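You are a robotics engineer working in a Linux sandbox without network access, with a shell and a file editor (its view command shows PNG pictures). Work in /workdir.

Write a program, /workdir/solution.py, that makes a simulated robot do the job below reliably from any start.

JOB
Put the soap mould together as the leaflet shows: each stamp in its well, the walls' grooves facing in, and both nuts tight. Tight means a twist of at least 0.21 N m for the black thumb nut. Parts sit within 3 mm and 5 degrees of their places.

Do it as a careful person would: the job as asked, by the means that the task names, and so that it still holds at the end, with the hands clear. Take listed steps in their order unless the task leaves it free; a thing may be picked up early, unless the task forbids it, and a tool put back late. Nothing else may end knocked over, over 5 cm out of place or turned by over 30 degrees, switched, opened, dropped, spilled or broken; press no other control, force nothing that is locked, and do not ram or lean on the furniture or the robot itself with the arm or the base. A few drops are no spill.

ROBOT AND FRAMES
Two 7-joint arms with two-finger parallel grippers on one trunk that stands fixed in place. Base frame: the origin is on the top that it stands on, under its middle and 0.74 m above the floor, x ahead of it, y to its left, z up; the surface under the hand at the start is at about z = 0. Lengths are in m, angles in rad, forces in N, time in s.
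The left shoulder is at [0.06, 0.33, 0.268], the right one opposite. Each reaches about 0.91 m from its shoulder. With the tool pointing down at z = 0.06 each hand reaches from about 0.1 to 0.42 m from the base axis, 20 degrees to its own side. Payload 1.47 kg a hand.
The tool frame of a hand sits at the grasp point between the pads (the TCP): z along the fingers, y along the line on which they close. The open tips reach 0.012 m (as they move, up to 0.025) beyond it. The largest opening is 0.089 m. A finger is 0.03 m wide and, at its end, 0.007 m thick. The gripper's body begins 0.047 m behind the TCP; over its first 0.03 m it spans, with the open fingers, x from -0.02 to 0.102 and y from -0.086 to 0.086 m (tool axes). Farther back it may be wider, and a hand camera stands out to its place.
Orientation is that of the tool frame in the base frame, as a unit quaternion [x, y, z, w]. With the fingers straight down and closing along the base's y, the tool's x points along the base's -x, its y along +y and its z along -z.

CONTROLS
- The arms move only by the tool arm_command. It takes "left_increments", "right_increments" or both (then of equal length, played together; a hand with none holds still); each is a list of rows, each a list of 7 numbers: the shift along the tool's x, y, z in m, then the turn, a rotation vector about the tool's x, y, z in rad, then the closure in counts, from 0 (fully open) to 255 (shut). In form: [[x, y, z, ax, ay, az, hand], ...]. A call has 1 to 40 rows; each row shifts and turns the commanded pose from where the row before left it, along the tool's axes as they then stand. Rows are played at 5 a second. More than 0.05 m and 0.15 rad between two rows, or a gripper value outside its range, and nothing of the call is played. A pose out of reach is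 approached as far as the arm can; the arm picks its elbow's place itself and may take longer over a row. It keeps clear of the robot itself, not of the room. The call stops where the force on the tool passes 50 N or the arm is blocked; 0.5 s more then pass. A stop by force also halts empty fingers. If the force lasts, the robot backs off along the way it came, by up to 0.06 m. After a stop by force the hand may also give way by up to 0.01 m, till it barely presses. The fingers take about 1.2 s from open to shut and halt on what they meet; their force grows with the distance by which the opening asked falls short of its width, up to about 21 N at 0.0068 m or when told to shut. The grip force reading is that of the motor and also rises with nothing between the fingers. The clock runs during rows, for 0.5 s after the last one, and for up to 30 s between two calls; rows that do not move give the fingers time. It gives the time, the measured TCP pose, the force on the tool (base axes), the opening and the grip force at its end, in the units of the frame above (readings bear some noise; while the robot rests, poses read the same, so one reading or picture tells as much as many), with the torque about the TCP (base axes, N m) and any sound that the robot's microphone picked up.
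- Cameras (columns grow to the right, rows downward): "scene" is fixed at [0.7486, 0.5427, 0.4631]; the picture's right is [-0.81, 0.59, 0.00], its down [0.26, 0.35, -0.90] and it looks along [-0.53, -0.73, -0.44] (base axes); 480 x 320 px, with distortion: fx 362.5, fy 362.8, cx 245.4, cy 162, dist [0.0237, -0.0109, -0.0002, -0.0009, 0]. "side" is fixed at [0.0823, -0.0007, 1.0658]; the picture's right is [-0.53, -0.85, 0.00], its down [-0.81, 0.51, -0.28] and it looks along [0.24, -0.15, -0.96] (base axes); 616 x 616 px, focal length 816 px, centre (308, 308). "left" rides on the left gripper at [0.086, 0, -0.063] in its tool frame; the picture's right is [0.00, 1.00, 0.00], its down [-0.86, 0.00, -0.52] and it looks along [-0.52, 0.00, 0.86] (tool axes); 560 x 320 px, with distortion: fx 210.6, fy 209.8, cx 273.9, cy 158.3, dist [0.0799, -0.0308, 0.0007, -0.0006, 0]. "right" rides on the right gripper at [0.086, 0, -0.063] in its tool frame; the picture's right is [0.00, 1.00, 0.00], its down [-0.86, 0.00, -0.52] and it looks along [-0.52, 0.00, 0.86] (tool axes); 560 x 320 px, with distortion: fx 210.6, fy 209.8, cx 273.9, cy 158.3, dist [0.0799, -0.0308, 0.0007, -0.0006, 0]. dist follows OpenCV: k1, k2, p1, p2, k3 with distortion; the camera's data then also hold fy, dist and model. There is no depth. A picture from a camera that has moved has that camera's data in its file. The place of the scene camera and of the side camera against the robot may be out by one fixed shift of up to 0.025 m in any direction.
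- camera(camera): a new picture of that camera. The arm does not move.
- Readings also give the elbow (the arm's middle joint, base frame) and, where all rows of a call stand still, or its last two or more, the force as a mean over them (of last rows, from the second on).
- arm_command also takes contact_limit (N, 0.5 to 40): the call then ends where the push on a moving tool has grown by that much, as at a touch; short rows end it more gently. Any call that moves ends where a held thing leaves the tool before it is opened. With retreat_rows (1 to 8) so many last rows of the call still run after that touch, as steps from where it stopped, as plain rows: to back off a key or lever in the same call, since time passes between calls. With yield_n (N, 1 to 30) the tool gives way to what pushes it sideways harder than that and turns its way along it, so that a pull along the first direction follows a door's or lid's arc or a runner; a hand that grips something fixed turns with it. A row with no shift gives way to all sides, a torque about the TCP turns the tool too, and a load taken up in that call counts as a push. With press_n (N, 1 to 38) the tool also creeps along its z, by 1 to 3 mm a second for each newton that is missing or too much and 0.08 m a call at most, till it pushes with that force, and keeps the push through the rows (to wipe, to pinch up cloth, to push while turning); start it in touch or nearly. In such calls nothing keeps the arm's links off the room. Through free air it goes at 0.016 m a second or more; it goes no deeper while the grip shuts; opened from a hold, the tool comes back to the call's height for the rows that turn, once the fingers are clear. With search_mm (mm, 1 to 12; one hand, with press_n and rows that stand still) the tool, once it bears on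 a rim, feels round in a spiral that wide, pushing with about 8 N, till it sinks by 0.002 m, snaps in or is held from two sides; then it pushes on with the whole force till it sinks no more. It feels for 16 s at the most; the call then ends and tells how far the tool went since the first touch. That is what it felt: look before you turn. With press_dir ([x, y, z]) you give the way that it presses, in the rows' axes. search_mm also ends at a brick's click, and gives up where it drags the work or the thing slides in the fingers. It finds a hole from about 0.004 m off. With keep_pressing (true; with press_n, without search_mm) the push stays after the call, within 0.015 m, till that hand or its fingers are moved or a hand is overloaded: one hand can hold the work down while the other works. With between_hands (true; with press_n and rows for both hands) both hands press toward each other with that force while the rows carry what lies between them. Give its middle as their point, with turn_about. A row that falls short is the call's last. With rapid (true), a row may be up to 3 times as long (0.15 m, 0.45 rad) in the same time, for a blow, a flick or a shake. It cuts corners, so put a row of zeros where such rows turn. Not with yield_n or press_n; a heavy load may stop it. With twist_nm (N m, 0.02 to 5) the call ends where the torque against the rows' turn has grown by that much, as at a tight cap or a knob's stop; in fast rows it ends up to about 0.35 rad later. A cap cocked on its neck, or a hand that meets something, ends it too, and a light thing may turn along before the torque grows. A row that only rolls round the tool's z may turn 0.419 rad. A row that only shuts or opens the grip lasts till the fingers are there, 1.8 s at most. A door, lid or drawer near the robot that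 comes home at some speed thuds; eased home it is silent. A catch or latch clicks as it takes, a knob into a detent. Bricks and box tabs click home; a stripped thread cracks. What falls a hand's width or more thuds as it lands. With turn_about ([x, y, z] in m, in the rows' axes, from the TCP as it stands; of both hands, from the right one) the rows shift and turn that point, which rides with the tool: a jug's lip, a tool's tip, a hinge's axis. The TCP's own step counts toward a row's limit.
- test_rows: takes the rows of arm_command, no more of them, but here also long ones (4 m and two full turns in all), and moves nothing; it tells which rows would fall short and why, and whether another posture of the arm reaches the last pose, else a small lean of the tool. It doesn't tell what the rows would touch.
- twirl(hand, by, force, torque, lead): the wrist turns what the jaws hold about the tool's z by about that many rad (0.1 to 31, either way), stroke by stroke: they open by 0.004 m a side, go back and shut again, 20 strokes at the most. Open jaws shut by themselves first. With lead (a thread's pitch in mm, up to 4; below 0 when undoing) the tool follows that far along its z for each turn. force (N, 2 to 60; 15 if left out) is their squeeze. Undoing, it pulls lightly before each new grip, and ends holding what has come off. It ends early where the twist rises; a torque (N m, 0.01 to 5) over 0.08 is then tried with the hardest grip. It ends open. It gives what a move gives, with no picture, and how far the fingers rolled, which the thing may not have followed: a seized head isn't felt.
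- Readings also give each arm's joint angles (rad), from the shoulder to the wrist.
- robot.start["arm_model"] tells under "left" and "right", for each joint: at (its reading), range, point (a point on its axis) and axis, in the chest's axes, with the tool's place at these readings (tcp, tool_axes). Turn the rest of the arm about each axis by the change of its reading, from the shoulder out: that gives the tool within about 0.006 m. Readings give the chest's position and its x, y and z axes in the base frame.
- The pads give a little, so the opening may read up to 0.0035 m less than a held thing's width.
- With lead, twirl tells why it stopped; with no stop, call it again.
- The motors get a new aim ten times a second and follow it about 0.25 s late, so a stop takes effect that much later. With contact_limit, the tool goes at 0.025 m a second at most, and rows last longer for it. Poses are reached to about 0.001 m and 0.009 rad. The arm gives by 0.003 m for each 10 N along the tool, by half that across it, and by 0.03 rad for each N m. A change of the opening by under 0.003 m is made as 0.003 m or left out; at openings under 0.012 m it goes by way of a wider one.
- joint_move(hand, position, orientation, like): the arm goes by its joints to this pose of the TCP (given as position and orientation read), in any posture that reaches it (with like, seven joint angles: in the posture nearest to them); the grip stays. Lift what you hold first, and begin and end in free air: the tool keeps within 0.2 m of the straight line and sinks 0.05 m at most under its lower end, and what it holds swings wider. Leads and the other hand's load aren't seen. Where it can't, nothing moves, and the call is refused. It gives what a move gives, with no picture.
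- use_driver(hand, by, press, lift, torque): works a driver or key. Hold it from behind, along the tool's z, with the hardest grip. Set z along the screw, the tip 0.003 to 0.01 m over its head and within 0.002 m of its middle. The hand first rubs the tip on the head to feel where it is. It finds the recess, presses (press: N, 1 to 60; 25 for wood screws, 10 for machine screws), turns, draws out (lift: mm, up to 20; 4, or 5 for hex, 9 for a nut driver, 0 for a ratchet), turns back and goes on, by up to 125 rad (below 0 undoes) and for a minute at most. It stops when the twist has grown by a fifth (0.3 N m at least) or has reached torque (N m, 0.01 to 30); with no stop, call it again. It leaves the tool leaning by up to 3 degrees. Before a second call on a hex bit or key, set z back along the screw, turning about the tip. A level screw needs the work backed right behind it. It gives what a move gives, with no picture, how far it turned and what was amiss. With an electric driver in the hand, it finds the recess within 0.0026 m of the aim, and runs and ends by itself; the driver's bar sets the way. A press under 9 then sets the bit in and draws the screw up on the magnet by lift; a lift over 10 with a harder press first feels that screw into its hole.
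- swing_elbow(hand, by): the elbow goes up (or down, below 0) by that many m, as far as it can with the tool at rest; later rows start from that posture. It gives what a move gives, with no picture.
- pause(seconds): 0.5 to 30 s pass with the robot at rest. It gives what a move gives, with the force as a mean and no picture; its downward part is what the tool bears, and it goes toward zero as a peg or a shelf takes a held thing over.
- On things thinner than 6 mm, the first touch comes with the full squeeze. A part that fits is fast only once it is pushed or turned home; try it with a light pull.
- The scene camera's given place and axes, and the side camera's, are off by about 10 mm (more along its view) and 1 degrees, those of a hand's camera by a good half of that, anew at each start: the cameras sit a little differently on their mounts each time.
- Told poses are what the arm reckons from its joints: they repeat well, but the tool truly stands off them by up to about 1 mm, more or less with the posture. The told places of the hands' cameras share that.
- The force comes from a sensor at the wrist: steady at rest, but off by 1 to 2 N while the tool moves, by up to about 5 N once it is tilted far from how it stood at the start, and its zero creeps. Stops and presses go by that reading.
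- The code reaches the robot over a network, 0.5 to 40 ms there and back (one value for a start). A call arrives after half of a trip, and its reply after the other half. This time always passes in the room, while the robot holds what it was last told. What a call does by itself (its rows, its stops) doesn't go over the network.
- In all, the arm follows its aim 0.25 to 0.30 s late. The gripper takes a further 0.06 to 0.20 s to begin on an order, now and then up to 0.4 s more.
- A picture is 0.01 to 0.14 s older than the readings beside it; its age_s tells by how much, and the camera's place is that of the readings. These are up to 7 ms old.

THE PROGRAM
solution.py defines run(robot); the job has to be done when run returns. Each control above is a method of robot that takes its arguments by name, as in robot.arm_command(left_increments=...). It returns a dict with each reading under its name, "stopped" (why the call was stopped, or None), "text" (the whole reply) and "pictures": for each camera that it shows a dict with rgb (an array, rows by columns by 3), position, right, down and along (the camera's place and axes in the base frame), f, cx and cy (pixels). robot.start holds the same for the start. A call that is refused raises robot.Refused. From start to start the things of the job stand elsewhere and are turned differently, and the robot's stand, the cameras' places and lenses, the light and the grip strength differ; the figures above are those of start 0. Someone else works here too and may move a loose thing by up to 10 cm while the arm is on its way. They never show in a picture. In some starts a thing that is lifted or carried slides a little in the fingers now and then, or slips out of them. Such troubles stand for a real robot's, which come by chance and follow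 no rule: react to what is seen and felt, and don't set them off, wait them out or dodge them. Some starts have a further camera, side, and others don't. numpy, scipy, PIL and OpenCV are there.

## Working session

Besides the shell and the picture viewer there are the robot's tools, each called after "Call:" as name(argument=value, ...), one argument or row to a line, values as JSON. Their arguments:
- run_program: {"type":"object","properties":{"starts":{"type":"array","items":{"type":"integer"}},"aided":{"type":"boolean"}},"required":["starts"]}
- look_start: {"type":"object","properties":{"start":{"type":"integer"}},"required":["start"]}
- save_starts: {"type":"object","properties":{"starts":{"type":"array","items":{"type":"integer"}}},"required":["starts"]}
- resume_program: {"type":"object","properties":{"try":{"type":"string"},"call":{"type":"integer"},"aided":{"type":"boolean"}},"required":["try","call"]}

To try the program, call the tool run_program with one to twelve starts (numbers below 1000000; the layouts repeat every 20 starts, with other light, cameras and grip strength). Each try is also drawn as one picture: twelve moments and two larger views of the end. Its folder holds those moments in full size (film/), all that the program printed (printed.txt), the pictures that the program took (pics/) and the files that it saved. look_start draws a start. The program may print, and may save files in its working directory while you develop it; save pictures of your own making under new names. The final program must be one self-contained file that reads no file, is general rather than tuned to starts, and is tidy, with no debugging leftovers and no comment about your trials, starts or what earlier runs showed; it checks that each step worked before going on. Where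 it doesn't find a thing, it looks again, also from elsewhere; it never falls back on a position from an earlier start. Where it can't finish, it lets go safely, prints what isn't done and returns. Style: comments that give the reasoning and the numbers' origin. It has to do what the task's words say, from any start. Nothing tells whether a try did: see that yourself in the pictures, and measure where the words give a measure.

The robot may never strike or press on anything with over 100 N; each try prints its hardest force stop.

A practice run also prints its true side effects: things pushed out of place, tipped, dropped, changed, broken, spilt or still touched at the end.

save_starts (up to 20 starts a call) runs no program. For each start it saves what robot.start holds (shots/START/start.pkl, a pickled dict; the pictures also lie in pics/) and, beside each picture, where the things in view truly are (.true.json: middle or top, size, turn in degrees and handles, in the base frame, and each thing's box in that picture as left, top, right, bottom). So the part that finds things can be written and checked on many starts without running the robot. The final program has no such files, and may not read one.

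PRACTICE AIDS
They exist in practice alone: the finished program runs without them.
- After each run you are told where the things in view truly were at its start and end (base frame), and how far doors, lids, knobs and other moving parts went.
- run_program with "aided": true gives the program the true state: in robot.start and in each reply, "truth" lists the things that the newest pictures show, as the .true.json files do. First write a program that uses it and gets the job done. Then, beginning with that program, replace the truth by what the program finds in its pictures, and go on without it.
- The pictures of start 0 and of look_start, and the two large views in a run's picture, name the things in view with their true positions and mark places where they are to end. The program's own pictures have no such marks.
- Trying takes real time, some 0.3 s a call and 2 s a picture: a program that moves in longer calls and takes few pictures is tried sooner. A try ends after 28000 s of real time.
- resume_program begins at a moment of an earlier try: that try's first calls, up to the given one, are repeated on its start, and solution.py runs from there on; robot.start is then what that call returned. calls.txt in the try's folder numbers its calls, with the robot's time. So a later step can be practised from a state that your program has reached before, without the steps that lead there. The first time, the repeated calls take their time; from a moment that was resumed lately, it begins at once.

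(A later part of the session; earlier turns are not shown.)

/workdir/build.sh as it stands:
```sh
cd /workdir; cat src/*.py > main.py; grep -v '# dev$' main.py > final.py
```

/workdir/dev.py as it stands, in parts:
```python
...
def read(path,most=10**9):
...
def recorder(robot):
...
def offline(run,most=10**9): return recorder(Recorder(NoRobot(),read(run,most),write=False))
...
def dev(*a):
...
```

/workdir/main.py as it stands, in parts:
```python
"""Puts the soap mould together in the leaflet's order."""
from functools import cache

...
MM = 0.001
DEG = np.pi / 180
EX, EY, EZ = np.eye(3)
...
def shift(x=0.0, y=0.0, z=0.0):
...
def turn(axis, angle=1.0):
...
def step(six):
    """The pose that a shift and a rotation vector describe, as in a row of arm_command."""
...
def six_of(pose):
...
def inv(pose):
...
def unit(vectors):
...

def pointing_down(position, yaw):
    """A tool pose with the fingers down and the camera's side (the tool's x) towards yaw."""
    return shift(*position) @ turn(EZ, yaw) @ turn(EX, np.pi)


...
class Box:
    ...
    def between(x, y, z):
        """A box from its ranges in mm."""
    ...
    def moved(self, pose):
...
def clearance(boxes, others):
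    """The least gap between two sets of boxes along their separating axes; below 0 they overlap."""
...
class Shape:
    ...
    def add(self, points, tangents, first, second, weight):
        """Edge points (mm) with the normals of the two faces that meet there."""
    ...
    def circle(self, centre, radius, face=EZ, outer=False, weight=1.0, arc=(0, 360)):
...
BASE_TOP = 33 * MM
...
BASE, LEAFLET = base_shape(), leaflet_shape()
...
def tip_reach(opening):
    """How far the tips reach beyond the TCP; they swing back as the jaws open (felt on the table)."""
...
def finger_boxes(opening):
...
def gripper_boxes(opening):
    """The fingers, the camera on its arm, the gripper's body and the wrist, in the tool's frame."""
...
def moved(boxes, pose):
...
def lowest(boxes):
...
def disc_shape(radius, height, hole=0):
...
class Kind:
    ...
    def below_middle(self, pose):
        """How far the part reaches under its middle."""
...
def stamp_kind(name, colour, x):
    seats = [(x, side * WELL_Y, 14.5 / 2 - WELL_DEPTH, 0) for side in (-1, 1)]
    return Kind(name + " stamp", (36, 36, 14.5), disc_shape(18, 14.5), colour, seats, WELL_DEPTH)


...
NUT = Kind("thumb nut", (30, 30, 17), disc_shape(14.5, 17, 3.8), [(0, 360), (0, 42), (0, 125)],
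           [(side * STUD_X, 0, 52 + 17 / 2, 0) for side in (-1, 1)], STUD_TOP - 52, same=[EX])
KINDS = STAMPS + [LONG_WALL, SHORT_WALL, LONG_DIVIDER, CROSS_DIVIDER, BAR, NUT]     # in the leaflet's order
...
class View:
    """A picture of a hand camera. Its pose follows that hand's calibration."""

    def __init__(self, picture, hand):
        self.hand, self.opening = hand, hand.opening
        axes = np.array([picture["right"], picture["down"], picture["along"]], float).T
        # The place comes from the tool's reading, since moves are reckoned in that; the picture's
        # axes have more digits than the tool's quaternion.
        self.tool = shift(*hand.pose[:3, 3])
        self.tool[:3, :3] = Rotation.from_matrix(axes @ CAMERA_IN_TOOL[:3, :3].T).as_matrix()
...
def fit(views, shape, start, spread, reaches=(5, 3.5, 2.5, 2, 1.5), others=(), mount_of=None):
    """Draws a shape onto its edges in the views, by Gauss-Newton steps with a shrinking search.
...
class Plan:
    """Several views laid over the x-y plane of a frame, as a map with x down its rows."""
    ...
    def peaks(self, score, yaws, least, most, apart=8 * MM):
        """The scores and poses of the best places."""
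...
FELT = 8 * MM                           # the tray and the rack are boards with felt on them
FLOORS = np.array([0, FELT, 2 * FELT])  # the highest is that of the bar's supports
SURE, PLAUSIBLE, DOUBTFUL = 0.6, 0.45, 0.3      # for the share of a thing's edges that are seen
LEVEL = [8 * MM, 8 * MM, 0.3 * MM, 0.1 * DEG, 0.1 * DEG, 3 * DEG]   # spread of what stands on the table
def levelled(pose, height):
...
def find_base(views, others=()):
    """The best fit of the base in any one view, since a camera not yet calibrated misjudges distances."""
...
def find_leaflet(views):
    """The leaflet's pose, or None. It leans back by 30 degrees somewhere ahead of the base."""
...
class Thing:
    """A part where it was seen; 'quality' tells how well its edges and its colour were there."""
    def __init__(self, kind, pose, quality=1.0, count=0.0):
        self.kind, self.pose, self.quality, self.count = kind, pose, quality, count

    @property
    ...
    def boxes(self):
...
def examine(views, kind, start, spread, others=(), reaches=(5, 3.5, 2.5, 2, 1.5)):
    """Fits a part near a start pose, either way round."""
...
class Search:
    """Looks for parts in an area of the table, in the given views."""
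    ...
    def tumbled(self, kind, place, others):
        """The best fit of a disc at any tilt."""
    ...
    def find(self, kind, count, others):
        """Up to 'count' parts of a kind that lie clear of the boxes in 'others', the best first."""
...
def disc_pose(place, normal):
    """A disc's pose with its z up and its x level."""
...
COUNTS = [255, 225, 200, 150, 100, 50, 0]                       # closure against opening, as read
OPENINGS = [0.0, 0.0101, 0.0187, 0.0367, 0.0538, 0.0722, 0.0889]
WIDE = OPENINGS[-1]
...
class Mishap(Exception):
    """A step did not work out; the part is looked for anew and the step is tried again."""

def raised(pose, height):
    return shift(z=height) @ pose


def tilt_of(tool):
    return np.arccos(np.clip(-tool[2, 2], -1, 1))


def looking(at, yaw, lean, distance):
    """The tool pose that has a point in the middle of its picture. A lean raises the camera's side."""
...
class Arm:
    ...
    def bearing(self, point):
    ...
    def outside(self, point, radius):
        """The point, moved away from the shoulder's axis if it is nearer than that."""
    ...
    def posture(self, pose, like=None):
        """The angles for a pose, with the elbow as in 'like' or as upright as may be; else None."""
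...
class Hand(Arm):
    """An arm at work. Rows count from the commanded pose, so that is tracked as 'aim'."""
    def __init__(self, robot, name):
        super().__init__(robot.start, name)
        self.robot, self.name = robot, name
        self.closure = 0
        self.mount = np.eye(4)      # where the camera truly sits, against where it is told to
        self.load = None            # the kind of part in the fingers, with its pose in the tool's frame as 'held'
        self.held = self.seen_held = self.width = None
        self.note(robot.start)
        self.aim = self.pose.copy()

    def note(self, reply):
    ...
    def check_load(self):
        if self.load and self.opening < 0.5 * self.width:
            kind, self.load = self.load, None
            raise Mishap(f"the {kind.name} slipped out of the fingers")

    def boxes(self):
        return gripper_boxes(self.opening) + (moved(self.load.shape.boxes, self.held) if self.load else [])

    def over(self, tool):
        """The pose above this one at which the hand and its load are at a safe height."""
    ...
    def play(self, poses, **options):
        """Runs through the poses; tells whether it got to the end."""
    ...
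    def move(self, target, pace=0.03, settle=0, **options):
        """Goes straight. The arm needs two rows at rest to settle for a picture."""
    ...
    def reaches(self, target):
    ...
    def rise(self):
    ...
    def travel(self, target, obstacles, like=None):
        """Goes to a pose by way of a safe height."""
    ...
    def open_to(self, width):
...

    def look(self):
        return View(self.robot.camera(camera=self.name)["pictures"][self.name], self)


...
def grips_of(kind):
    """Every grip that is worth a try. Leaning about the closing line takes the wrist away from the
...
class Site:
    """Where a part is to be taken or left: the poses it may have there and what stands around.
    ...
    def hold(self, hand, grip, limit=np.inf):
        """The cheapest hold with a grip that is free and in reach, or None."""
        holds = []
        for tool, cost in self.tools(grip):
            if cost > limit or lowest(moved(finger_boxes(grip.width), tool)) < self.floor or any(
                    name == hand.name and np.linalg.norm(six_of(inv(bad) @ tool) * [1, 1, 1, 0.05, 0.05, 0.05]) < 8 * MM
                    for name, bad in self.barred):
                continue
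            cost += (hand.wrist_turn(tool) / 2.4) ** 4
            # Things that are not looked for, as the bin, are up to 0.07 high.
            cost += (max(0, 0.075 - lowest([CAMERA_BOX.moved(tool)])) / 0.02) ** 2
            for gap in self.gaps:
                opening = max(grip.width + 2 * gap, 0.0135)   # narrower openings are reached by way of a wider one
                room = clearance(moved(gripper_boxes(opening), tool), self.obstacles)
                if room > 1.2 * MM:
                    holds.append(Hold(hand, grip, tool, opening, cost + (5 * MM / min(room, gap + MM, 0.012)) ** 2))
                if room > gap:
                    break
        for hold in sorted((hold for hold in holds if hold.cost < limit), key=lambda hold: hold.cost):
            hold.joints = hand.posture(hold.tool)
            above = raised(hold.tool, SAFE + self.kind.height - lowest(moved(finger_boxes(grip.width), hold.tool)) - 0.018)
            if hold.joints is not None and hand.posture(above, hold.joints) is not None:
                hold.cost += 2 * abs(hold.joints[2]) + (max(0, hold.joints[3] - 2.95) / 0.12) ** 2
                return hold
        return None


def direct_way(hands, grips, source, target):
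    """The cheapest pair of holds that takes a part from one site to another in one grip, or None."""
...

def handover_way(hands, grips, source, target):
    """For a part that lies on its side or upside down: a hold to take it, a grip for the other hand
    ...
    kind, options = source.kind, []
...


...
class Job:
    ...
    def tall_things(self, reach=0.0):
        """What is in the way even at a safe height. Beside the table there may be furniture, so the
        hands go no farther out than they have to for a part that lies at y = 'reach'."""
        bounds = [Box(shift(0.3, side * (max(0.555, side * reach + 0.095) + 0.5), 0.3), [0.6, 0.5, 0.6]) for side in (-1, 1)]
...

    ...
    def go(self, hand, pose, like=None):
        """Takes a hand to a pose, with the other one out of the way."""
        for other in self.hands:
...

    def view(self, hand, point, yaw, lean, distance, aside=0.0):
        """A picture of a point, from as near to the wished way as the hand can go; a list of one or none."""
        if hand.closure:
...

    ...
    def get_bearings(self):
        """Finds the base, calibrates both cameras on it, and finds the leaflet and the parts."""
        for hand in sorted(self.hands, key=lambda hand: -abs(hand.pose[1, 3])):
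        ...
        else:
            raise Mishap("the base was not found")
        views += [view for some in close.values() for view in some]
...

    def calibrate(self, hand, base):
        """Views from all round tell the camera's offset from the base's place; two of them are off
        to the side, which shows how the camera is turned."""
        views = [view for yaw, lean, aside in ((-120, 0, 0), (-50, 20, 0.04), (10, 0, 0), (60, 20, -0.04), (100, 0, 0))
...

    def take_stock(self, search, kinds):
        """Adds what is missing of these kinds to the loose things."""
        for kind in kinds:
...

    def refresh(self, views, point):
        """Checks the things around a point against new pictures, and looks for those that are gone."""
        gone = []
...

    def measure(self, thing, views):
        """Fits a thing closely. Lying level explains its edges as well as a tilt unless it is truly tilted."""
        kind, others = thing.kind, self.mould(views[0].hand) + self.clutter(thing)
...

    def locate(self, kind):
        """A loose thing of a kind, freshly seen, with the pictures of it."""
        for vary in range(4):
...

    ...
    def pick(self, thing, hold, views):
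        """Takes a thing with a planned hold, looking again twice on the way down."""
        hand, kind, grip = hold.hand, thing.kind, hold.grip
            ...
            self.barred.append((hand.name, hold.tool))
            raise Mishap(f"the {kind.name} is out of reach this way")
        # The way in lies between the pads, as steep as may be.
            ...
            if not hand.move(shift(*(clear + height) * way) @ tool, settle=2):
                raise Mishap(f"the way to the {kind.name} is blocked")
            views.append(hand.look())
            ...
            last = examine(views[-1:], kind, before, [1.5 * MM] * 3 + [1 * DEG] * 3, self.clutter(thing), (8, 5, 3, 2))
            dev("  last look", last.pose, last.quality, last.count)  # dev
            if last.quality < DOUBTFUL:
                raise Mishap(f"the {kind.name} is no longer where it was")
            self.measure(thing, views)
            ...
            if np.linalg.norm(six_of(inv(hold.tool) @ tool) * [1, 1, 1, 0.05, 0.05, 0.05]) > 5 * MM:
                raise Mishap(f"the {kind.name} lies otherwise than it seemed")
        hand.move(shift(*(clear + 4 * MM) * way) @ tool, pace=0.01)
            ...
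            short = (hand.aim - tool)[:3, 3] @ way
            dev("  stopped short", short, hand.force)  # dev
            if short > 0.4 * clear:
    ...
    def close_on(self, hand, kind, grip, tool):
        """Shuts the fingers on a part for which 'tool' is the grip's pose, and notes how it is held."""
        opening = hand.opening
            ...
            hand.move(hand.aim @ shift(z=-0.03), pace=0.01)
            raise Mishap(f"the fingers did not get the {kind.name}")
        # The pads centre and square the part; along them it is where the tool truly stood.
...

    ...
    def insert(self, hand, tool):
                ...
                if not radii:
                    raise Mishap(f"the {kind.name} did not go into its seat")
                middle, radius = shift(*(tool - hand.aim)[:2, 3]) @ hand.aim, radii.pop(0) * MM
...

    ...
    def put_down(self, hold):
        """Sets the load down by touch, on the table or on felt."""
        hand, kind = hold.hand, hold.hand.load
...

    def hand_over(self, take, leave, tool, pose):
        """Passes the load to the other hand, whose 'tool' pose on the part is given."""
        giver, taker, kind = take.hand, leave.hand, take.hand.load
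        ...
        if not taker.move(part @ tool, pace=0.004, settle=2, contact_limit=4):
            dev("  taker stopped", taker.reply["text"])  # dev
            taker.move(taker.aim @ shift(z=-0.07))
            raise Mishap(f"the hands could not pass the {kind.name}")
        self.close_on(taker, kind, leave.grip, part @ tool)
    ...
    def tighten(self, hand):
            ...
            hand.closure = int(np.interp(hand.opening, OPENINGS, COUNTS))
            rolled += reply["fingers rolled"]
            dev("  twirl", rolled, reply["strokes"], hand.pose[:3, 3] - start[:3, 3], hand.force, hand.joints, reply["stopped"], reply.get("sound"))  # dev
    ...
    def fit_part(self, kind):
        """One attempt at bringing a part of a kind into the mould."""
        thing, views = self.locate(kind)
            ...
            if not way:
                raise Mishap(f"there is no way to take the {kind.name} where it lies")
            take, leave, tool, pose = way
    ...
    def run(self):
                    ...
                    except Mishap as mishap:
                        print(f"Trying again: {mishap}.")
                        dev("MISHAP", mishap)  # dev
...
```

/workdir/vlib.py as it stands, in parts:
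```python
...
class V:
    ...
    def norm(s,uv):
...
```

```bash
cd /workdir
python - <<'E'
import re
def sub(f,a,b,n=1):
    s=open(f).read(); assert s.count(a)>=1,(f,a); open(f,'w').write(s.replace(a,b) if n==0 else s.replace(a,b,n))
sub('src/16_parts.py','disc_shape(18, 14.5)','disc_shape(17.75, 14.5)')
f='src/50_hand.py'
sub(f,'''def raised(pose''','''class Slip(Mishap):
    def __init__(self, kind, pose):
        super().__init__(f"the {kind.name} slipped out of the fingers")
        self.kind, self.pose = kind, pose


class Load:
    """A part in the fingers. 'pose' is its pose in the tool's frame; 'seen' is the same as the camera
    has it, with the small errors of a single view, and serves to tell when the part slides."""

    def __init__(self, kind, grip, pose):
        self.kind, self.grip, self.pose, self.seen = kind, grip, pose, pose


def raised(pose''')
sub(f,'''        self.load = None            # the kind of part in the fingers, with its pose in the tool's frame as 'held'
        self.held = self.seen_held = self.width = None
''','''        self.load = None
''')
sub(f,'''        if self.load and self.opening < 0.5 * self.width:
            kind, self.load = self.load, None
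            raise Mishap(f"the {kind.name} slipped out of the fingers")
''','''        if self.load and self.opening < 0.4 * self.load.grip.width:
            load, self.load = self.load, None
            raise Slip(load.kind, self.pose @ load.pose)
''')
sub(f,'moved(self.load.shape.boxes, self.held)','moved(self.load.kind.shape.boxes, self.load.pose)')
f='src/55_grips.py'
sub(f,'hold.cost += 2 * abs(hold.joints[2])','hold.cost += 6 * abs(hold.joints[2])')
E
cat > src/60_job.py <<'E'


# --------------------------------------------------------------------------------------
# Keeping track of the table
# --------------------------------------------------------------------------------------

class Bench:
    """What stands where, and how the hands get about and look at it."""

    def __init__(self, robot):
        self.hands = [Hand(robot, "left"), Hand(robot, "right")]
        self.bases = {}         # the base's pose as each hand has it; the arms disagree by up to 2 mm
        self.loose = []         # things that are yet to be fitted
        self.seated = []        # things in the mould, in the base's frame
        self.overview = []      # the latest pictures of the whole table
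        self.parked = set()
        # Until the leaflet is found, the hands keep off the far side of the table.
        self.leaflet = [Box.between([540, 800], [-500, 500], [0, 280])]
        self.columns = [Box(shift(*hand.shoulder[:2], 0.16) @ turn(EZ, yaw), [0.058, 0.058, 0.16])
                        for hand in self.hands for yaw in (0, np.pi / 4)]

    def tall_things(self, reach=0.0):
        """What is in the way even at a safe height. Beside the table there may be furniture, so the
        hands go no farther out than they have to for a part that lies at y = 'reach'."""
        bounds = [Box(shift(0.3, side * (max(0.555, side * reach + 0.095) + 0.5), 0.3), [0.6, 0.5, 0.6])
                  for side in (-1, 1)]
        return self.leaflet + self.columns + bounds

    def fitted(self, hand):
        return moved([box for thing in self.seated for box in thing.boxes()], self.bases[hand])

    def mould(self, hand, slab=True):
        return moved(BASE.boxes if slab else BASE.screens, self.bases[hand]) + self.fitted(hand)

    def clutter(self, but=None):
        return [box for thing in self.loose if thing is not but for box in thing.boxes()]

    def nearer_hand(self, point):
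        return min(self.hands, key=lambda hand: hand.radius(point))

    def park(self, hand, obstacles=()):
        if hand not in self.parked:
            hand.travel(pointing_down([0.27, 0.44 * hand.side, 0.36], 0),
                        self.tall_things(hand.aim[1, 3]) + list(obstacles))
            self.parked.add(hand)

    def go(self, hand, pose, like=None):
        """Takes a hand to a pose, with the other one out of the way."""
        for other in self.hands:
            if other is not hand:
                self.park(other)
        self.parked.discard(hand)
        hand.travel(pose, self.tall_things(max(pose[1, 3], hand.aim[1, 3], key=abs)), like)

    def view(self, hand, point, yaw, lean, distance, aside=0.0):
        """A picture of a point, from as near to the wished way as the hand can go; a list of one or none."""
        if hand.closure and not hand.load:
            hand.rise()
            hand.open_to(WIDE)
        for change, farther in ((0, 0), (-10, 0), (10, 0), (-20, 0.03), (20, 0.03), (0, 0.06), (30, 0.06)):
            pose = hand.over(looking(point, yaw, lean + change * DEG, distance + farther) @ shift(y=aside))
            if (clearance(moved(hand.boxes(), pose), self.tall_things(point[1])) > 0.015
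                    and hand.posture(pose) is not None):
                try:
                    self.go(hand, pose)
                except Slip:
                    raise
                except Mishap as mishap:
                    print(f"Looking from elsewhere: {mishap}.")
                    dev("no view", mishap)  # dev
                    continue
                hand.move(pose, settle=1)
                return [hand.look()]
        return []

    def inspect(self, hand, point, distance=0.22):
        """Two pictures of a place from different sides, which together tell its depth."""
        return [view for side in (-1, 1) for view in
                self.view(hand, hand.outside(point, 0.24), hand.bearing(point) + side * 28 * DEG, 10 * DEG, distance)]

    def survey(self, hands, vary=0):
        """Pictures of each hand's half of the table; 'vary' gives other viewpoints."""
        stations = ((0.42, 0.42, 0, 31), (0.24, 0.42, 0, 10), (0.30, 0.34, 90, 15), (0.44, 0.22, 0, 31),
                    (0.24, 0.20, 0, 10), (0.30, 0.18, -90, 15), (0.36, 0.0, 0, 25))
        return [view for hand in hands for x, y, yaw, lean in stations
                for view in self.view(hand, np.array([x - 0.03 * vary, hand.side * (y - 0.04 * vary), 0]),
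                                      hand.side * (yaw - 35 * vary) * DEG, lean * DEG, 0.31 - 0.03 * vary)]

    def get_bearings(self):
        """Finds the base, calibrates both cameras on it, and finds the leaflet and the parts."""
        for hand in sorted(self.hands, key=lambda hand: -abs(hand.pose[1, 3])):
            self.park(hand)
        for vary in range(3):
            self.overview = self.survey(self.hands, vary)
            base = find_base(self.overview)
            dev("rough base", base.pose, base.support)  # dev
            if base and base.support > PLAUSIBLE:
                self.bases = {}
                self.overview += [view for hand in self.hands[::-1] for view in self.calibrate(hand, base.pose)]
                if len(self.bases) == 2:
                    break
        else:
            raise Impasse("the base was not found")
        leaflet = find_leaflet(self.overview)
        if leaflet is not None:
            self.leaflet = moved(LEAFLET.boxes, leaflet)
        dev("leaflet", leaflet)  # dev
        self.take_stock(Search(self.overview), KINDS)

    def calibrate(self, hand, base):
        """Views from all round tell the camera's offset from the base's place; two of them are off
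        to the side, which shows how the camera is turned."""
        stations = ((-120, 0, 0), (-50, 20, 0.04), (10, 0, 0), (60, 20, -0.04), (100, 0, 0))
        views = [view for yaw, lean, aside in stations for view in
                 self.view(hand, np.r_[base[:2, 3], BASE_TOP], hand.side * yaw * DEG, lean * DEG, 0.23, aside)]
        hand.mount = np.eye(4)
        found = calibrate(hand, views, base) if len(views) > 2 else None
        dev("calibration", found and found.support)  # dev
        if found and found.support > SURE:
            # Both ends of the base are alike; its x shall point to the robot's right.
            self.bases[hand] = levelled(found.pose, BASE_TOP) @ turn(EZ, np.pi * (base[1, 0] > 0))
            dev("base", hand.name, self.bases[hand], found.support, "mount", hand.mount)  # dev
        return views

    def sight_base(self, view):
        """The base's pose in a picture. If it is not where it was, it is looked for and None is given."""
        hand, known = view.hand, self.bases[view.hand]
        screens = self.fitted(hand) + (moved(hand.load.kind.shape.boxes, view.tool @ hand.load.pose) if hand.load else [])
        found = fit([view], BASE, known, [2 * MM, 2 * MM, 0.1 * MM, 0.02 * DEG, 0.02 * DEG, 0.5 * DEG],
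                    others=screens)
        dev("  base", inv(known) @ found.pose, found.support, found.count)  # dev
        if found.support > PLAUSIBLE:
            if distance(known, found.pose, 0.15) > 2 * MM:
                self.shift_base(hand, found.pose)
            return levelled(found.pose, BASE_TOP)
        for vary in range(3):
            views = self.survey([hand], vary - 1) if vary else [view] + self.inspect(hand, known[:3, 3], 0.3)
            rough = find_base(views)
            found = rough and fit(views, BASE, levelled(rough.pose, BASE_TOP), LEVEL)
            dev("  base anew", found and found.pose, found and found.support)  # dev
            if found and found.support > PLAUSIBLE:
                self.shift_base(hand, found.pose @ turn(EZ, np.pi * (found.pose[:3, 0] @ known[:3, 0] < 0)))
                return None
        raise Mishap("the base is not to be seen")

    def shift_base(self, hand, pose):
        change = levelled(pose, BASE_TOP) @ inv(self.bases[hand])
        self.bases = {other: change @ base for other, base in self.bases.items()}

    def take_stock(self, search, kinds):
        """Adds what is missing of these kinds to the loose things."""
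        for kind in kinds:
            missing = len(kind.seats) - sum(thing.kind is kind for thing in self.loose + self.seated)
            if missing > 0:
                found = search.find(kind, missing, self.mould(search.views[0].hand) + self.leaflet + self.clutter())
                self.loose += found
                dev("found", kind.name, missing, *[x for thing in found for x in (thing.pose, thing.quality)])  # dev

    def refresh(self, views, point):
        """Checks the things around a point against new pictures, and looks for those that are gone."""
        gone = []
        for thing in self.loose:
            if np.linalg.norm((thing.place - point)[:2]) < 0.09 + thing.kind.length / 2:
                seen = examine(views, thing.kind, thing.pose, [3 * MM] * 3 + [4 * DEG] * 3,
                               self.mould(views[0].hand) + self.clutter(thing), (4, 3, 2, 1.5))
                if seen.quality < SURE: dev("  refresh", thing.kind.name, seen.pose, seen.quality, seen.count)  # dev
                if seen.quality > PLAUSIBLE:
                    thing.pose, thing.quality = seen.pose, seen.quality
                elif seen.count > 15 or np.allclose(thing.place, point):
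                    gone.append(thing)
        self.loose = [thing for thing in self.loose if thing not in gone]
        if gone:
            # Things get moved by up to 0.1 m.
            half = 0.14 + max(thing.kind.length for thing in gone) / 2
            self.take_stock(Search(views, np.repeat(point[:2], 2) + [-half, half, -half, half]),
                            [kind for kind in KINDS if any(thing.kind is kind for thing in gone)])

    def measure(self, thing, views, afresh=False):
        """Fits a thing closely. Lying level explains its edges as well as a tilt unless it is truly tilted."""
        kind, others = thing.kind, self.mould(views[0].hand) + self.clutter(thing)
        best = examine(views, kind, thing.pose, [3 * MM] * 3 + [5 * DEG] * 3, others, (4, 3, 2, 1.5, 1.5))
        free = best  # dev
        if afresh and kind.round:
            best = max(best, Search(views).tumbled(kind, best.place, others), key=lambda seen: seen.quality)
        up = best.pose[2, :3]
        axis = np.sign(up) * (np.arange(3) == (2 if kind.round else abs(up).argmax()))
        level = best.pose @ turn(unit(np.cross(axis, up)), np.arccos(min(axis @ up, 1)))
        spread = np.r_[np.where(axis, 0.1, 3) * MM, np.where(axis, 3, 0.01) * DEG]
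        flat = [examine(views, kind, shift(z=height - level[2, 3]) @ level, spread, others, (4, 3, 2, 1.5, 1.5))
                for height in FLOORS + kind.below_middle(level) if abs(height - level[2, 3]) < 9 * MM]
        best = max(flat + [best], key=lambda seen: seen.quality + 0.04 * (seen in flat))
        dev("  measure", kind.name, free.pose, free.quality, "->", best.pose, best.quality)  # dev
        thing.pose, thing.quality = best.pose, best.quality
        if kind.round:
            thing.pose = disc_pose(thing.place, thing.pose[:3, 2])

    def locate(self, kind):
        """A loose thing of a kind, freshly seen, with the pictures of it."""
        for vary in range(4):
            if vary:
                self.overview = self.survey(self.hands, vary - 1)
                self.take_stock(Search(self.overview), KINDS)
            for _ in range(4):
                things = [thing for thing in self.loose if thing.kind is kind]
                if not things:
                    break
                point = min(things, key=lambda thing: (thing.failures, thing.place[0])).place.copy()
                views = self.inspect(self.nearer_hand(point), point)
                if views:
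                    self.refresh(views, point)
                things = [thing for thing in self.loose
                          if thing.kind is kind and np.linalg.norm(thing.place - point) < 0.02]
                if views and things:
                    self.measure(things[0], views, afresh=True)
                    if things[0].quality > PLAUSIBLE:
                        return things[0], views
                self.loose = [thing for thing in self.loose if thing not in things]
        raise Impasse(f"a {kind.name} is nowhere to be seen")


# --------------------------------------------------------------------------------------
# The job
# --------------------------------------------------------------------------------------

ATTEMPTS = 8                # for each part, counting those that only turn it or put it within reach
TWIST, PITCH = 0.3, 1.25    # N m, well over the 0.21 asked for; mm, as an M8 thread has
STROKE = 1.6                # rad; strokes this short keep the camera and the elbow to one side


class Job(Bench):
    def __init__(self, robot):
        super().__init__(robot)
        self.robot = robot
        self.barred = []        # tool poses that turned out to be blocked

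    def free_seats(self, kind):
        return [seat for seat in kind.seats if not any(thing.pose is seat for thing in self.seated)]

    def source(self, thing, hand):
        floor = thing.place[2] - thing.kind.below_middle(thing.pose) + 0.7 * MM
        obstacles = self.tall_things(thing.place[1]) + self.mould(hand) + self.clutter(thing)
        return Site(thing.kind, [thing.pose], obstacles, floor, np.array([9, 6, 3.5]) * MM, self.barred)

    def target(self, kind, hand):
        # A nut is let go on the tip of its stud; a stamp may drop the last millimetre into its well.
        poses = [raised(self.bases[hand] @ seat, kind.entry * (kind is NUT)) for seat in self.free_seats(kind)]
        return Site(kind, poses, self.tall_things() + self.mould(hand, slab=False), BASE_TOP - 0.3 * MM, [4 * MM],
                    self.barred, steepest=(52 if kind is NUT else 38) * DEG)

    def spare_sites(self, kind, hand, avoid):
        """Plain, free places on the table to put a part down, the roomiest first."""
        plan = Plan(self.overview, shift(z=4 * MM), (0.1, 0.52, -0.4, 0.4), 2 * MM)
        busy = np.float32(abs(plan.edges) > 0.3) + (plan.seen.sum(0) < 2)
        room = cv2.distanceTransform(np.uint8(cv2.blur(busy, (5, 5)) < 0.25), cv2.DIST_L2, 3) * plan.pitch
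        room[[0, -1]] = room[:, [0, -1]] = 0
        obstacles = self.tall_things() + self.mould(hand) + self.clutter(avoid)
        for _, spot in plan.peaks(np.minimum(room, 0.06 + 0.01 * room), 0 * room, 0.022, 40, 0.02):
            place = spot[:3, 3] * [1, 1, 0]
            if not 0.27 < hand.radius(place) < 0.55 or avoid and np.linalg.norm(place - avoid.place) < 0.04:
                continue
            # A disc that is let go at up to 45 degrees falls flat; at 60 it would stay on its edge.
            poses = [(turn(EZ, yaw * DEG) @ turn(EX, tilt * DEG), tilt / 8)
                     for tilt in ((0, 25, 45) if kind.round else (0, 90, 180, 270)) for yaw in range(0, 360, 45)]
            poses = [(shift(*place + (FELT + kind.below_middle(pose)) * EZ) @ pose, cost) for pose, cost in poses]
            poses = [(pose, cost) for pose, cost in poses if clearance(moved(kind.shape.boxes, pose), obstacles) > 0.02]
            if poses:
                yield Site(kind, [pose for pose, _ in poses], obstacles, FELT + MM, [8 * MM], self.barred,
                           [cost for _, cost in poses])

    def pick(self, thing, hold, views):
        """Takes a thing with a planned hold, looking again twice on the way down."""
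        hand, kind, grip, tool = hold.hand, thing.kind, hold.grip, hold.tool
        own = inv(thing.pose) @ tool
        views = [view for view in views if view.hand is hand]
        hand.rise()
        hand.open_to(hold.opening)
        self.go(hand, hand.over(tool), hold.joints)
        if not hand.reaches(tool):
            self.barred.append((hand.name, tool))
            raise Mishap(f"the {kind.name} is out of reach this way")
        way = way_out(tool)
        clear = thing.place[2] + kind.below_middle(thing.pose) - lowest(moved(finger_boxes(grip.width), tool))
        for height in (0.055, 0.012):
            if not hand.move(shift(*(clear + height) * way) @ tool, settle=2):
                self.barred.append((hand.name, tool))
                raise Mishap(f"the way to the {kind.name} is blocked")
            views.append(hand.look())
            before = thing.pose
            last = examine(views[-1:], kind, before, [1.5 * MM] * 3 + [1 * DEG] * 3,
                           self.mould(hand) + self.clutter(thing), (8, 5, 3, 2))
            dev("  last look", last.place - before[:3, 3], last.quality, last.count)  # dev
            if last.quality < DOUBTFUL or np.linalg.norm(last.place - before[:3, 3]) > 5 * MM:
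                raise Mishap(f"the {kind.name} is no longer where it was")
            self.measure(thing, views)
            # A disc's pose says nothing about its turn, and a plate may prove to be the other way round.
            tool = shift(*thing.place - before[:3, 3]) @ tool if kind.round else thing.pose @ own
            if distance(hold.tool, tool) > 6 * MM:
                raise Mishap(f"the {kind.name} lies otherwise than it seemed")
        hand.move(shift(*(clear + 4 * MM) * way) @ tool, pace=0.01)
        if not hand.move(tool, pace=0.004, settle=2, contact_limit=4):
            short = (hand.pose - tool)[:3, 3] @ way
            dev("  stopped short", short, hand.reply["stopped"])  # dev
            if short > 0.4 * clear:
                self.barred.append((hand.name, hold.tool))
                hand.move(shift(*0.03 * way) @ hand.aim)
                raise Mishap(f"the fingers did not get down beside the {kind.name}")
            hand.move(shift(*(short + MM) * way) @ tool, settle=1)
        self.close_on(hand, kind, grip, tool)
        self.loose.remove(thing)
        if not hand.move(raised(hand.aim, 0.03), pace=0.01, contact_limit=8):
            self.loose.append(thing)
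            self.let_go(hand, hold.opening)
            raise Mishap(f"the {kind.name} is caught")
        hand.rise()

    def close_on(self, hand, kind, grip, tool):
        """Shuts the fingers on a part for which 'tool' is the grip's pose, and notes how it is held."""
        opening = hand.opening
        hand.open_to(0)
        dev("  shut", hand.opening, hand.force, hand.torque)  # dev
        if not max(grip.width - 3.5 * MM, grip.width / 2) < hand.opening < grip.width + 2 * MM:
            hand.open_to(opening)
            hand.move(hand.aim @ shift(z=-0.03), pace=0.01)
            raise Mishap(f"the fingers did not get the {kind.name}")
        # The pads centre and square the part; along them it is where the tool truly stood.
        off = six_of(inv(tool) @ hand.pose) * [1, 0, 1, 0, 1, 0]
        hand.load = Load(kind, grip, inv(grip.tool @ step(off)))
        hand.load.seen = hand.load.pose @ slide_of(hand.load, hand.look(), far=False)

    def follow_slide(self, hand):
        """Takes a picture, which it gives, and corrects the load's pose if that has slid in the fingers."""
        view, load = hand.look(), hand.load
        slide = slide_of(load, view)
        # A single view tells a disc's depth less well than a plate's.
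        if distance(np.eye(4), slide, load.kind.length / 2) > (2.5 if load.kind.round else 1.2) * MM:
            load.pose, load.seen = load.pose @ slide, load.seen @ slide
            dev("  SLID", slide)  # dev
        return view

    def seat(self, hand):
        """Puts the load into a free seat and lets go of it there; gives that seat."""
        load, kind = hand.load, hand.load.kind
        for _ in range(4):
            hold = self.target(kind, hand).hold(hand, load.grip)
            if not hold:
                break
            local = inv(self.bases[hand]) @ hold.tool @ inv(load.grip.tool)
            self.go(hand, hand.over(self.bases[hand] @ local @ inv(load.pose)), hold.joints)
            hand.move(hand.aim, settle=1)
            base = self.sight_base(self.follow_slide(hand))
            if base is not None and self.insert(hand, base @ local):
                self.let_go(hand, hold.opening)
                return min(kind.seats, key=lambda seat: np.linalg.norm((seat - local)[:3, 3]))
            hand.move(raised(hand.aim, 0.02), pace=0.005)
        raise Mishap(f"the {kind.name} did not go into its seat")

    def insert(self, hand, pose):
        """Feels the load down to a pose; tells whether it got there.

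        The guides leave 0.6 mm a side, less than the arm's steps, so where the part catches it is
        rubbed round in small circles. Pressing harder would only turn it in the fingers.
        """
        load = hand.load
        entry = 0 if load.kind is NUT else load.kind.entry
        hand.move(raised(pose, entry + 0.012) @ inv(load.pose), pace=0.02, settle=2)
        self.follow_slide(hand)
        for attempt, radius in enumerate(np.array([0.8, 1.3, 1.3, 1.8, 1.8, 2.3, 0]) * MM):
            tool = pose @ inv(load.pose)
            # Gently onto the guides, briskly through them, and on till the seat bears the part.
            for end, pace, limit in ((entry + 3 * MM, 0.003, 2), (entry - 4 * MM, MM, 1.5), (3 * MM, 2.5 * MM, 5),
                                     (-4 * MM, MM, 5)):
                if (hand.aim - tool)[2, 3] > end + 0.1 * MM and not hand.move(raised(tool, end), pace, 2, contact_limit=limit):
                    break
            dev("  feed", hand.pose[:3, 3] - tool[:3, 3], hand.force, hand.torque, bool(hand.reply["stopped"]))  # dev
            if (hand.pose - tool)[2, 3] > 1.5 * MM and (attempt or (hand.pose - tool)[2, 3] < entry - 5 * MM):
                self.follow_slide(hand)
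                tool = pose @ inv(load.pose)
            if (hand.pose - tool)[2, 3] < (2.5 if load.kind is NUT else 1.5) * MM:
                return True
            if radius:
                # Eight rows make a circle. The later rounds also turn the part to and fro by half of the arm's step.
                middle = raised(tool, (hand.aim - tool)[2, 3])
                circles = [shift(radius * np.cos(k * np.pi / 4), radius * np.sin(k * np.pi / 4),
                                 -1.8 * MM * min(1, 0.55 + k / 20))
                           @ turned_about(middle, pose[:3, 3], bool(attempt) * 0.4 * DEG * np.sin(k * np.pi / 8))
                           for k in range(1, 17)]
                hand.play(circles + [raised(middle, -1.8 * MM)] * 3)
        return False

    def let_go(self, hand, opening):
        hand.open_to(opening)
        hand.move(shift(*0.03 * way_out(hand.aim)) @ hand.aim, pace=0.01)

    def put_down(self, hold):
        """Sets the load down by touch, on the table or on felt."""
        hand, load = hold.hand, hold.hand.load
        tool = hold.tool @ inv(hold.grip.tool) @ inv(load.pose)
        self.go(hand, hand.over(tool), hold.joints)
        hand.move(raised(tool, 0.012), pace=0.005, settle=2, contact_limit=2.5)
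        hand.move(raised(tool, -FELT - 8 * MM), pace=1.5 * MM, contact_limit=2.5)
        self.loose.append(Thing(load.kind, hand.pose @ load.pose))
        self.let_go(hand, hold.opening)

    def unload(self, hand):
        """Frees a hand of a part that it could not fit."""
        for site in self.spare_sites(hand.load.kind, hand, None):
            hold = site.hold(hand, hand.load.grip)
            if hold:
                return self.put_down(hold)
        raise Impasse(f"there is no place to put the {hand.load.kind.name} down")

    def hand_over(self, take, leave, tool, pose):
        """Passes the load to the other hand, whose 'tool' pose on the part is given."""
        giver, taker, kind = take.hand, leave.hand, take.hand.load.kind
        self.go(giver, pose @ inv(giver.load.pose))
        taker.open_to(leave.grip.width + 0.02)
        self.parked.discard(taker)
        part = giver.pose @ giver.load.pose
        taker.travel(part @ tool @ shift(z=-0.07), self.tall_things() + moved(giver.boxes(), giver.pose))
        views = []
        for back in (0.07, 0.035):
            taker.move(part @ tool @ shift(z=-back), settle=2)
            views.append(taker.look())
            seen = fit(views, kind.shape, part, [3 * MM] * 3 + [2 * DEG] * 3, (10, 7, 5, 3, 2, 1.5),
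                       moved(gripper_boxes(giver.opening), giver.pose))
            dev("  offered", inv(giver.pose @ giver.load.pose) @ seen.pose, seen.support, seen.count)  # dev
            if seen.support > DOUBTFUL:
                part = seen.pose
        if not taker.move(part @ tool, pace=0.004, settle=2, contact_limit=4):
            dev("  taker stopped", taker.reply["text"])  # dev
            taker.move(taker.aim @ shift(z=-0.07))
            raise Mishap(f"the hands could not pass the {kind.name}")
        self.close_on(taker, kind, leave.grip, part @ tool)
        giver.open_to(take.opening)
        giver.move(giver.aim @ shift(z=-0.07), pace=0.015)
        self.park(giver, moved(taker.boxes(), taker.pose))

    def tighten(self, hand, seat):
        """Runs the nut that rests on a stud down and tight; tells whether the twist was reached."""
        # The tips go 11 mm down the nut's side, and so stay 6 mm above the bar.
        grip = (self.bases[hand] @ seat)[:3, 3] + (NUT.entry + NUT.height / 2 - 11 * MM + tip_reach(NUT.width)) * EZ
        opening, starts = NUT.width + 0.014, []
        for yaw in np.arange(0, 360, 15) * DEG:
            tools = [pointing_down(grip, yaw - part * STROKE) for part in (0, 0.5, 1)]
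            postures = [hand.posture(tool) for tool in tools]
            room = min(clearance(moved(gripper_boxes(opening), tool), self.tall_things()) for tool in tools)
            if all(joints is not None for joints in postures) and postures[0][6] < postures[2][6] and room > 0.005:
                starts.append((abs(postures[1][6]) + 0.05 / room, tools[0], postures[0]))
        if not starts:
            return False
        _, start, joints = min(starts, key=lambda option: option[0])
        hand.rise()
        hand.open_to(opening)
        self.go(hand, hand.over(start), joints)
        if not hand.move(start, pace=0.005, settle=1, contact_limit=4):
            return False
        # 8 mm of thread take 40 rad; half as much again allows for a late bite.
        rolled, tight = 0.0, False
        for _ in range(int(60 / STROKE)):
            hand.move(raised(start, -min(NUT.entry, rolled * PITCH * MM / (2 * np.pi))))
            reply = hand.twirl(by=STROKE, lead=PITCH, torque=TWIST)
            rolled += reply["fingers rolled"]
            if reply["stopped"]:
                tight = "torque asked for" in reply["stopped"]
                break
        dev("  twirl", rolled, hand.pose[:3, 3] - start[:3, 3], hand.force, hand.joints, reply["stopped"])  # dev
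        self.let_go(hand, opening)
        return tight

    def check(self, hand, kind, seat):
        """Looks whether a part sits in its seat, the right way round; if not, it counts as loose again."""
        pose = self.bases[hand] @ seat
        hand.move(raised(hand.aim, 0.04), settle=2)
        views = [hand.look()]
        for again in (True, False):
            seen = examine(views, kind, pose, [3 * MM] * 3 + [3 * DEG] * 3, self.mould(hand, slab=False), (4, 3, 2, 1.5))
            off = inv(pose) @ seen.pose
            dev("  check", kind.name, off, seen.quality, seen.count)  # dev
            # The job allows 3 mm and 5 degrees.
            if (seen.quality > DOUBTFUL and np.linalg.norm(off[:3, 3]) < 2.8 * MM
                    and min(off[2, 2], 1 if kind.round else off[0, 0]) > np.cos(4.5 * DEG)):
                return True
            if again:
                views += self.inspect(hand, pose[:3, 3], 0.19)
        self.loose.append(seen)
        return False

    def fetch(self, kind):
        """Takes a part of a kind; gives the hand that holds it fit for its seat, or None if it was only moved."""
        thing, views = self.locate(kind)
        thing.failures += 1
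        near = views[0].hand
        hands = sorted(self.hands, key=lambda hand: hand is not near)
        grips, source, target = grips_of(kind), self.source(thing, near), self.target(kind, near)
        way = direct_way(hands[:1], grips, source, target) or direct_way(hands[1:], grips, source, target)
        if way:
            take, leave = way
            dev("direct", kind.name, take.hand.name, take.grip.tool, take.opening, take.cost, take.joints, leave.cost)  # dev
            self.pick(thing, take, views)
            return take.hand
        if kind is NUT or thing.pose[2, 2] > 0.7 or (kind.round and thing.tilt > 45 * DEG):
            for site in self.spare_sites(kind, near, thing):
                way = direct_way(hands[:1], grips, source, site)
                if way:
                    dev("spare", kind.name, way[0].grip.tool, way[0].tool, way[1].tool)  # dev
                    self.pick(thing, way[0], views)
                    self.put_down(way[1])
                    return None
        way = handover_way(hands, grips, source, target)
        if not way:
            raise Mishap(f"there is no way to take the {kind.name} where it lies")
        take, leave, tool, pose = way
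        dev("handover", kind.name, take.hand.name, take.grip.tool, tool, pose)  # dev
        self.pick(thing, take, views)
        self.hand_over(take, leave, tool, pose)
        return leave.hand

    def fit_part(self, kind):
        """One attempt at bringing a part of a kind into the mould."""
        for hand in self.hands:
            if hand.load:
                self.unload(hand)
        hand = self.fetch(kind)
        if hand:
            seat = self.seat(hand)
            tight = kind is not NUT or self.tighten(hand, seat)
            if not self.check(hand, kind, seat):
                raise Mishap(f"the {kind.name} does not sit right")
            if not tight:
                raise Impasse("a nut is down but not tight")
            self.seated.append(Thing(kind, seat))

    def assemble(self):
        self.get_bearings()
        for kind in KINDS:
            for _ in range(ATTEMPTS * len(kind.seats)):
                try:
                    if self.free_seats(kind):
                        self.fit_part(kind)
                except Mishap as mishap:
                    print(f"Trying again: {mishap}.")
                    dev("MISHAP", mishap, getattr(mishap, "pose", ""))  # dev
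                    if isinstance(mishap, Slip):
                        self.loose.append(Thing(kind, shift(*mishap.pose[:2, 3], 0.02), quality=0))
            if self.free_seats(kind):
                raise Impasse(f"a {kind.name} could not be fitted")

    def withdraw(self):
        for hand in sorted(self.hands, key=lambda hand: not hand.load):
            try:
                if hand.load:
                    self.unload(hand)
                self.park(hand)
            except (Mishap, Impasse) as trouble:
                print(f"The {hand.name} hand stays where it is: {trouble}.")


def run(robot):
    robot = recorder(robot)  # dev
    job = Job(robot)
    try:
        job.assemble()
    except (Mishap, Impasse) as trouble:
        missing = [f"{len(job.free_seats(kind))} x {kind.name}" for kind in KINDS if job.free_seats(kind)]
        print(f"Giving up: {trouble}. Not fitted: {', '.join(missing)}.")
    else:
        print("The mould is together and both nuts are tight.")
    job.withdraw()
E
python - <<'E'
def sub(f,a,b,n=1):
    s=open(f).read(); assert s.count(a)>=1,(f,a); open(f,'w').write(s.replace(a,b) if n==0 else s.replace(a,b,n))
f='src/10_head.py'
sub(f,'''def pointing_down''','''def distance(first, second, lever=0.05):
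    """How far two poses are apart, with their turn counted at the end of a lever."""
    return np.linalg.norm(six_of(inv(first) @ second) * np.repeat([1, lever], 3))


def turned_about(pose, point, yaw):
    return shift(*point) @ turn(EZ, yaw) @ shift(*-point) @ pose


def pointing_down''')
f='src/50_hand.py'
sub(f,'''class Slip(''','''class Impasse(Exception):
    """The job cannot go on."""


class Slip(''')
sub(f,'''def tilt_of(tool):
    return np.arccos(np.clip(-tool[2, 2], -1, 1))
''','''def way_out(tool):
    """The steepest way out from between the pads."""
    return unit(EZ - tool[2, 1] * tool[:3, 1])


def slide_of(load, view, far=True):
    """How a load has moved since it was last seen. It can only slide and turn between the pads."""
    shape, closing = load.kind.shape, abs(load.seen[1, :3]) > 0.7
    spread = np.r_[np.where(closing, 0.3, 3) * MM, np.where(closing, 3, 0.2) * DEG]
    start, axis = view.tool @ load.seen, closing * 1.0
    best = fit([view], shape, start, spread)
    first = best  # dev
    # Edges that are farther off than the fit reaches need starts of their own, and have to fit clearly better.
    least = best.support + 0.06
    for x, z, angle in itertools.product((-4, 0, 4), (-3, 0, 4, 8), (-6, 0, 6)) if far else ():
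        found = fit([view], shape, view.tool @ shift(x * MM, 0, z * MM) @ load.seen @ turn(axis, angle * DEG), spread)
        if found.support > least and found.count > 0.7 * best.count:
            best, least = found, found.support
    dev("  in hand", inv(start) @ first.pose, first.support, first.count, *((inv(start) @ best.pose, best.support) if best is not first else ()))  # dev
    return inv(start) @ best.pose if best.support > DOUBTFUL else np.eye(4)
''')
sub(f,'''    def look(self):''','''    def twirl(self, **options):
        reply = self.note(self.robot.twirl(hand=self.name, **options))
        self.aim, self.closure = self.pose.copy(), int(np.interp(self.opening, OPENINGS, COUNTS))
        return reply

    def look(self):''')
sub('src/10_head.py','from functools import cache','import itertools\nfrom functools import cache')
sub('src/30_find.py','''self.kind, self.pose, self.quality, self.count = kind, pose, quality, count''','''self.kind, self.pose, self.quality, self.count = kind, pose, quality, count
        self.failures = 0''')
sub('src/55_grips.py','np.linalg.norm(six_of(inv(bad) @ tool) * [1, 1, 1, 0.05, 0.05, 0.05]) < 8 * MM','distance(bad, tool) < 8 * MM')
E
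sh build.sh && cp main.py solution.py && python -c "import main" && python -m pyflakes main.py 2>&1 | head
```

```text
python3.13: No module named pyflakes
```

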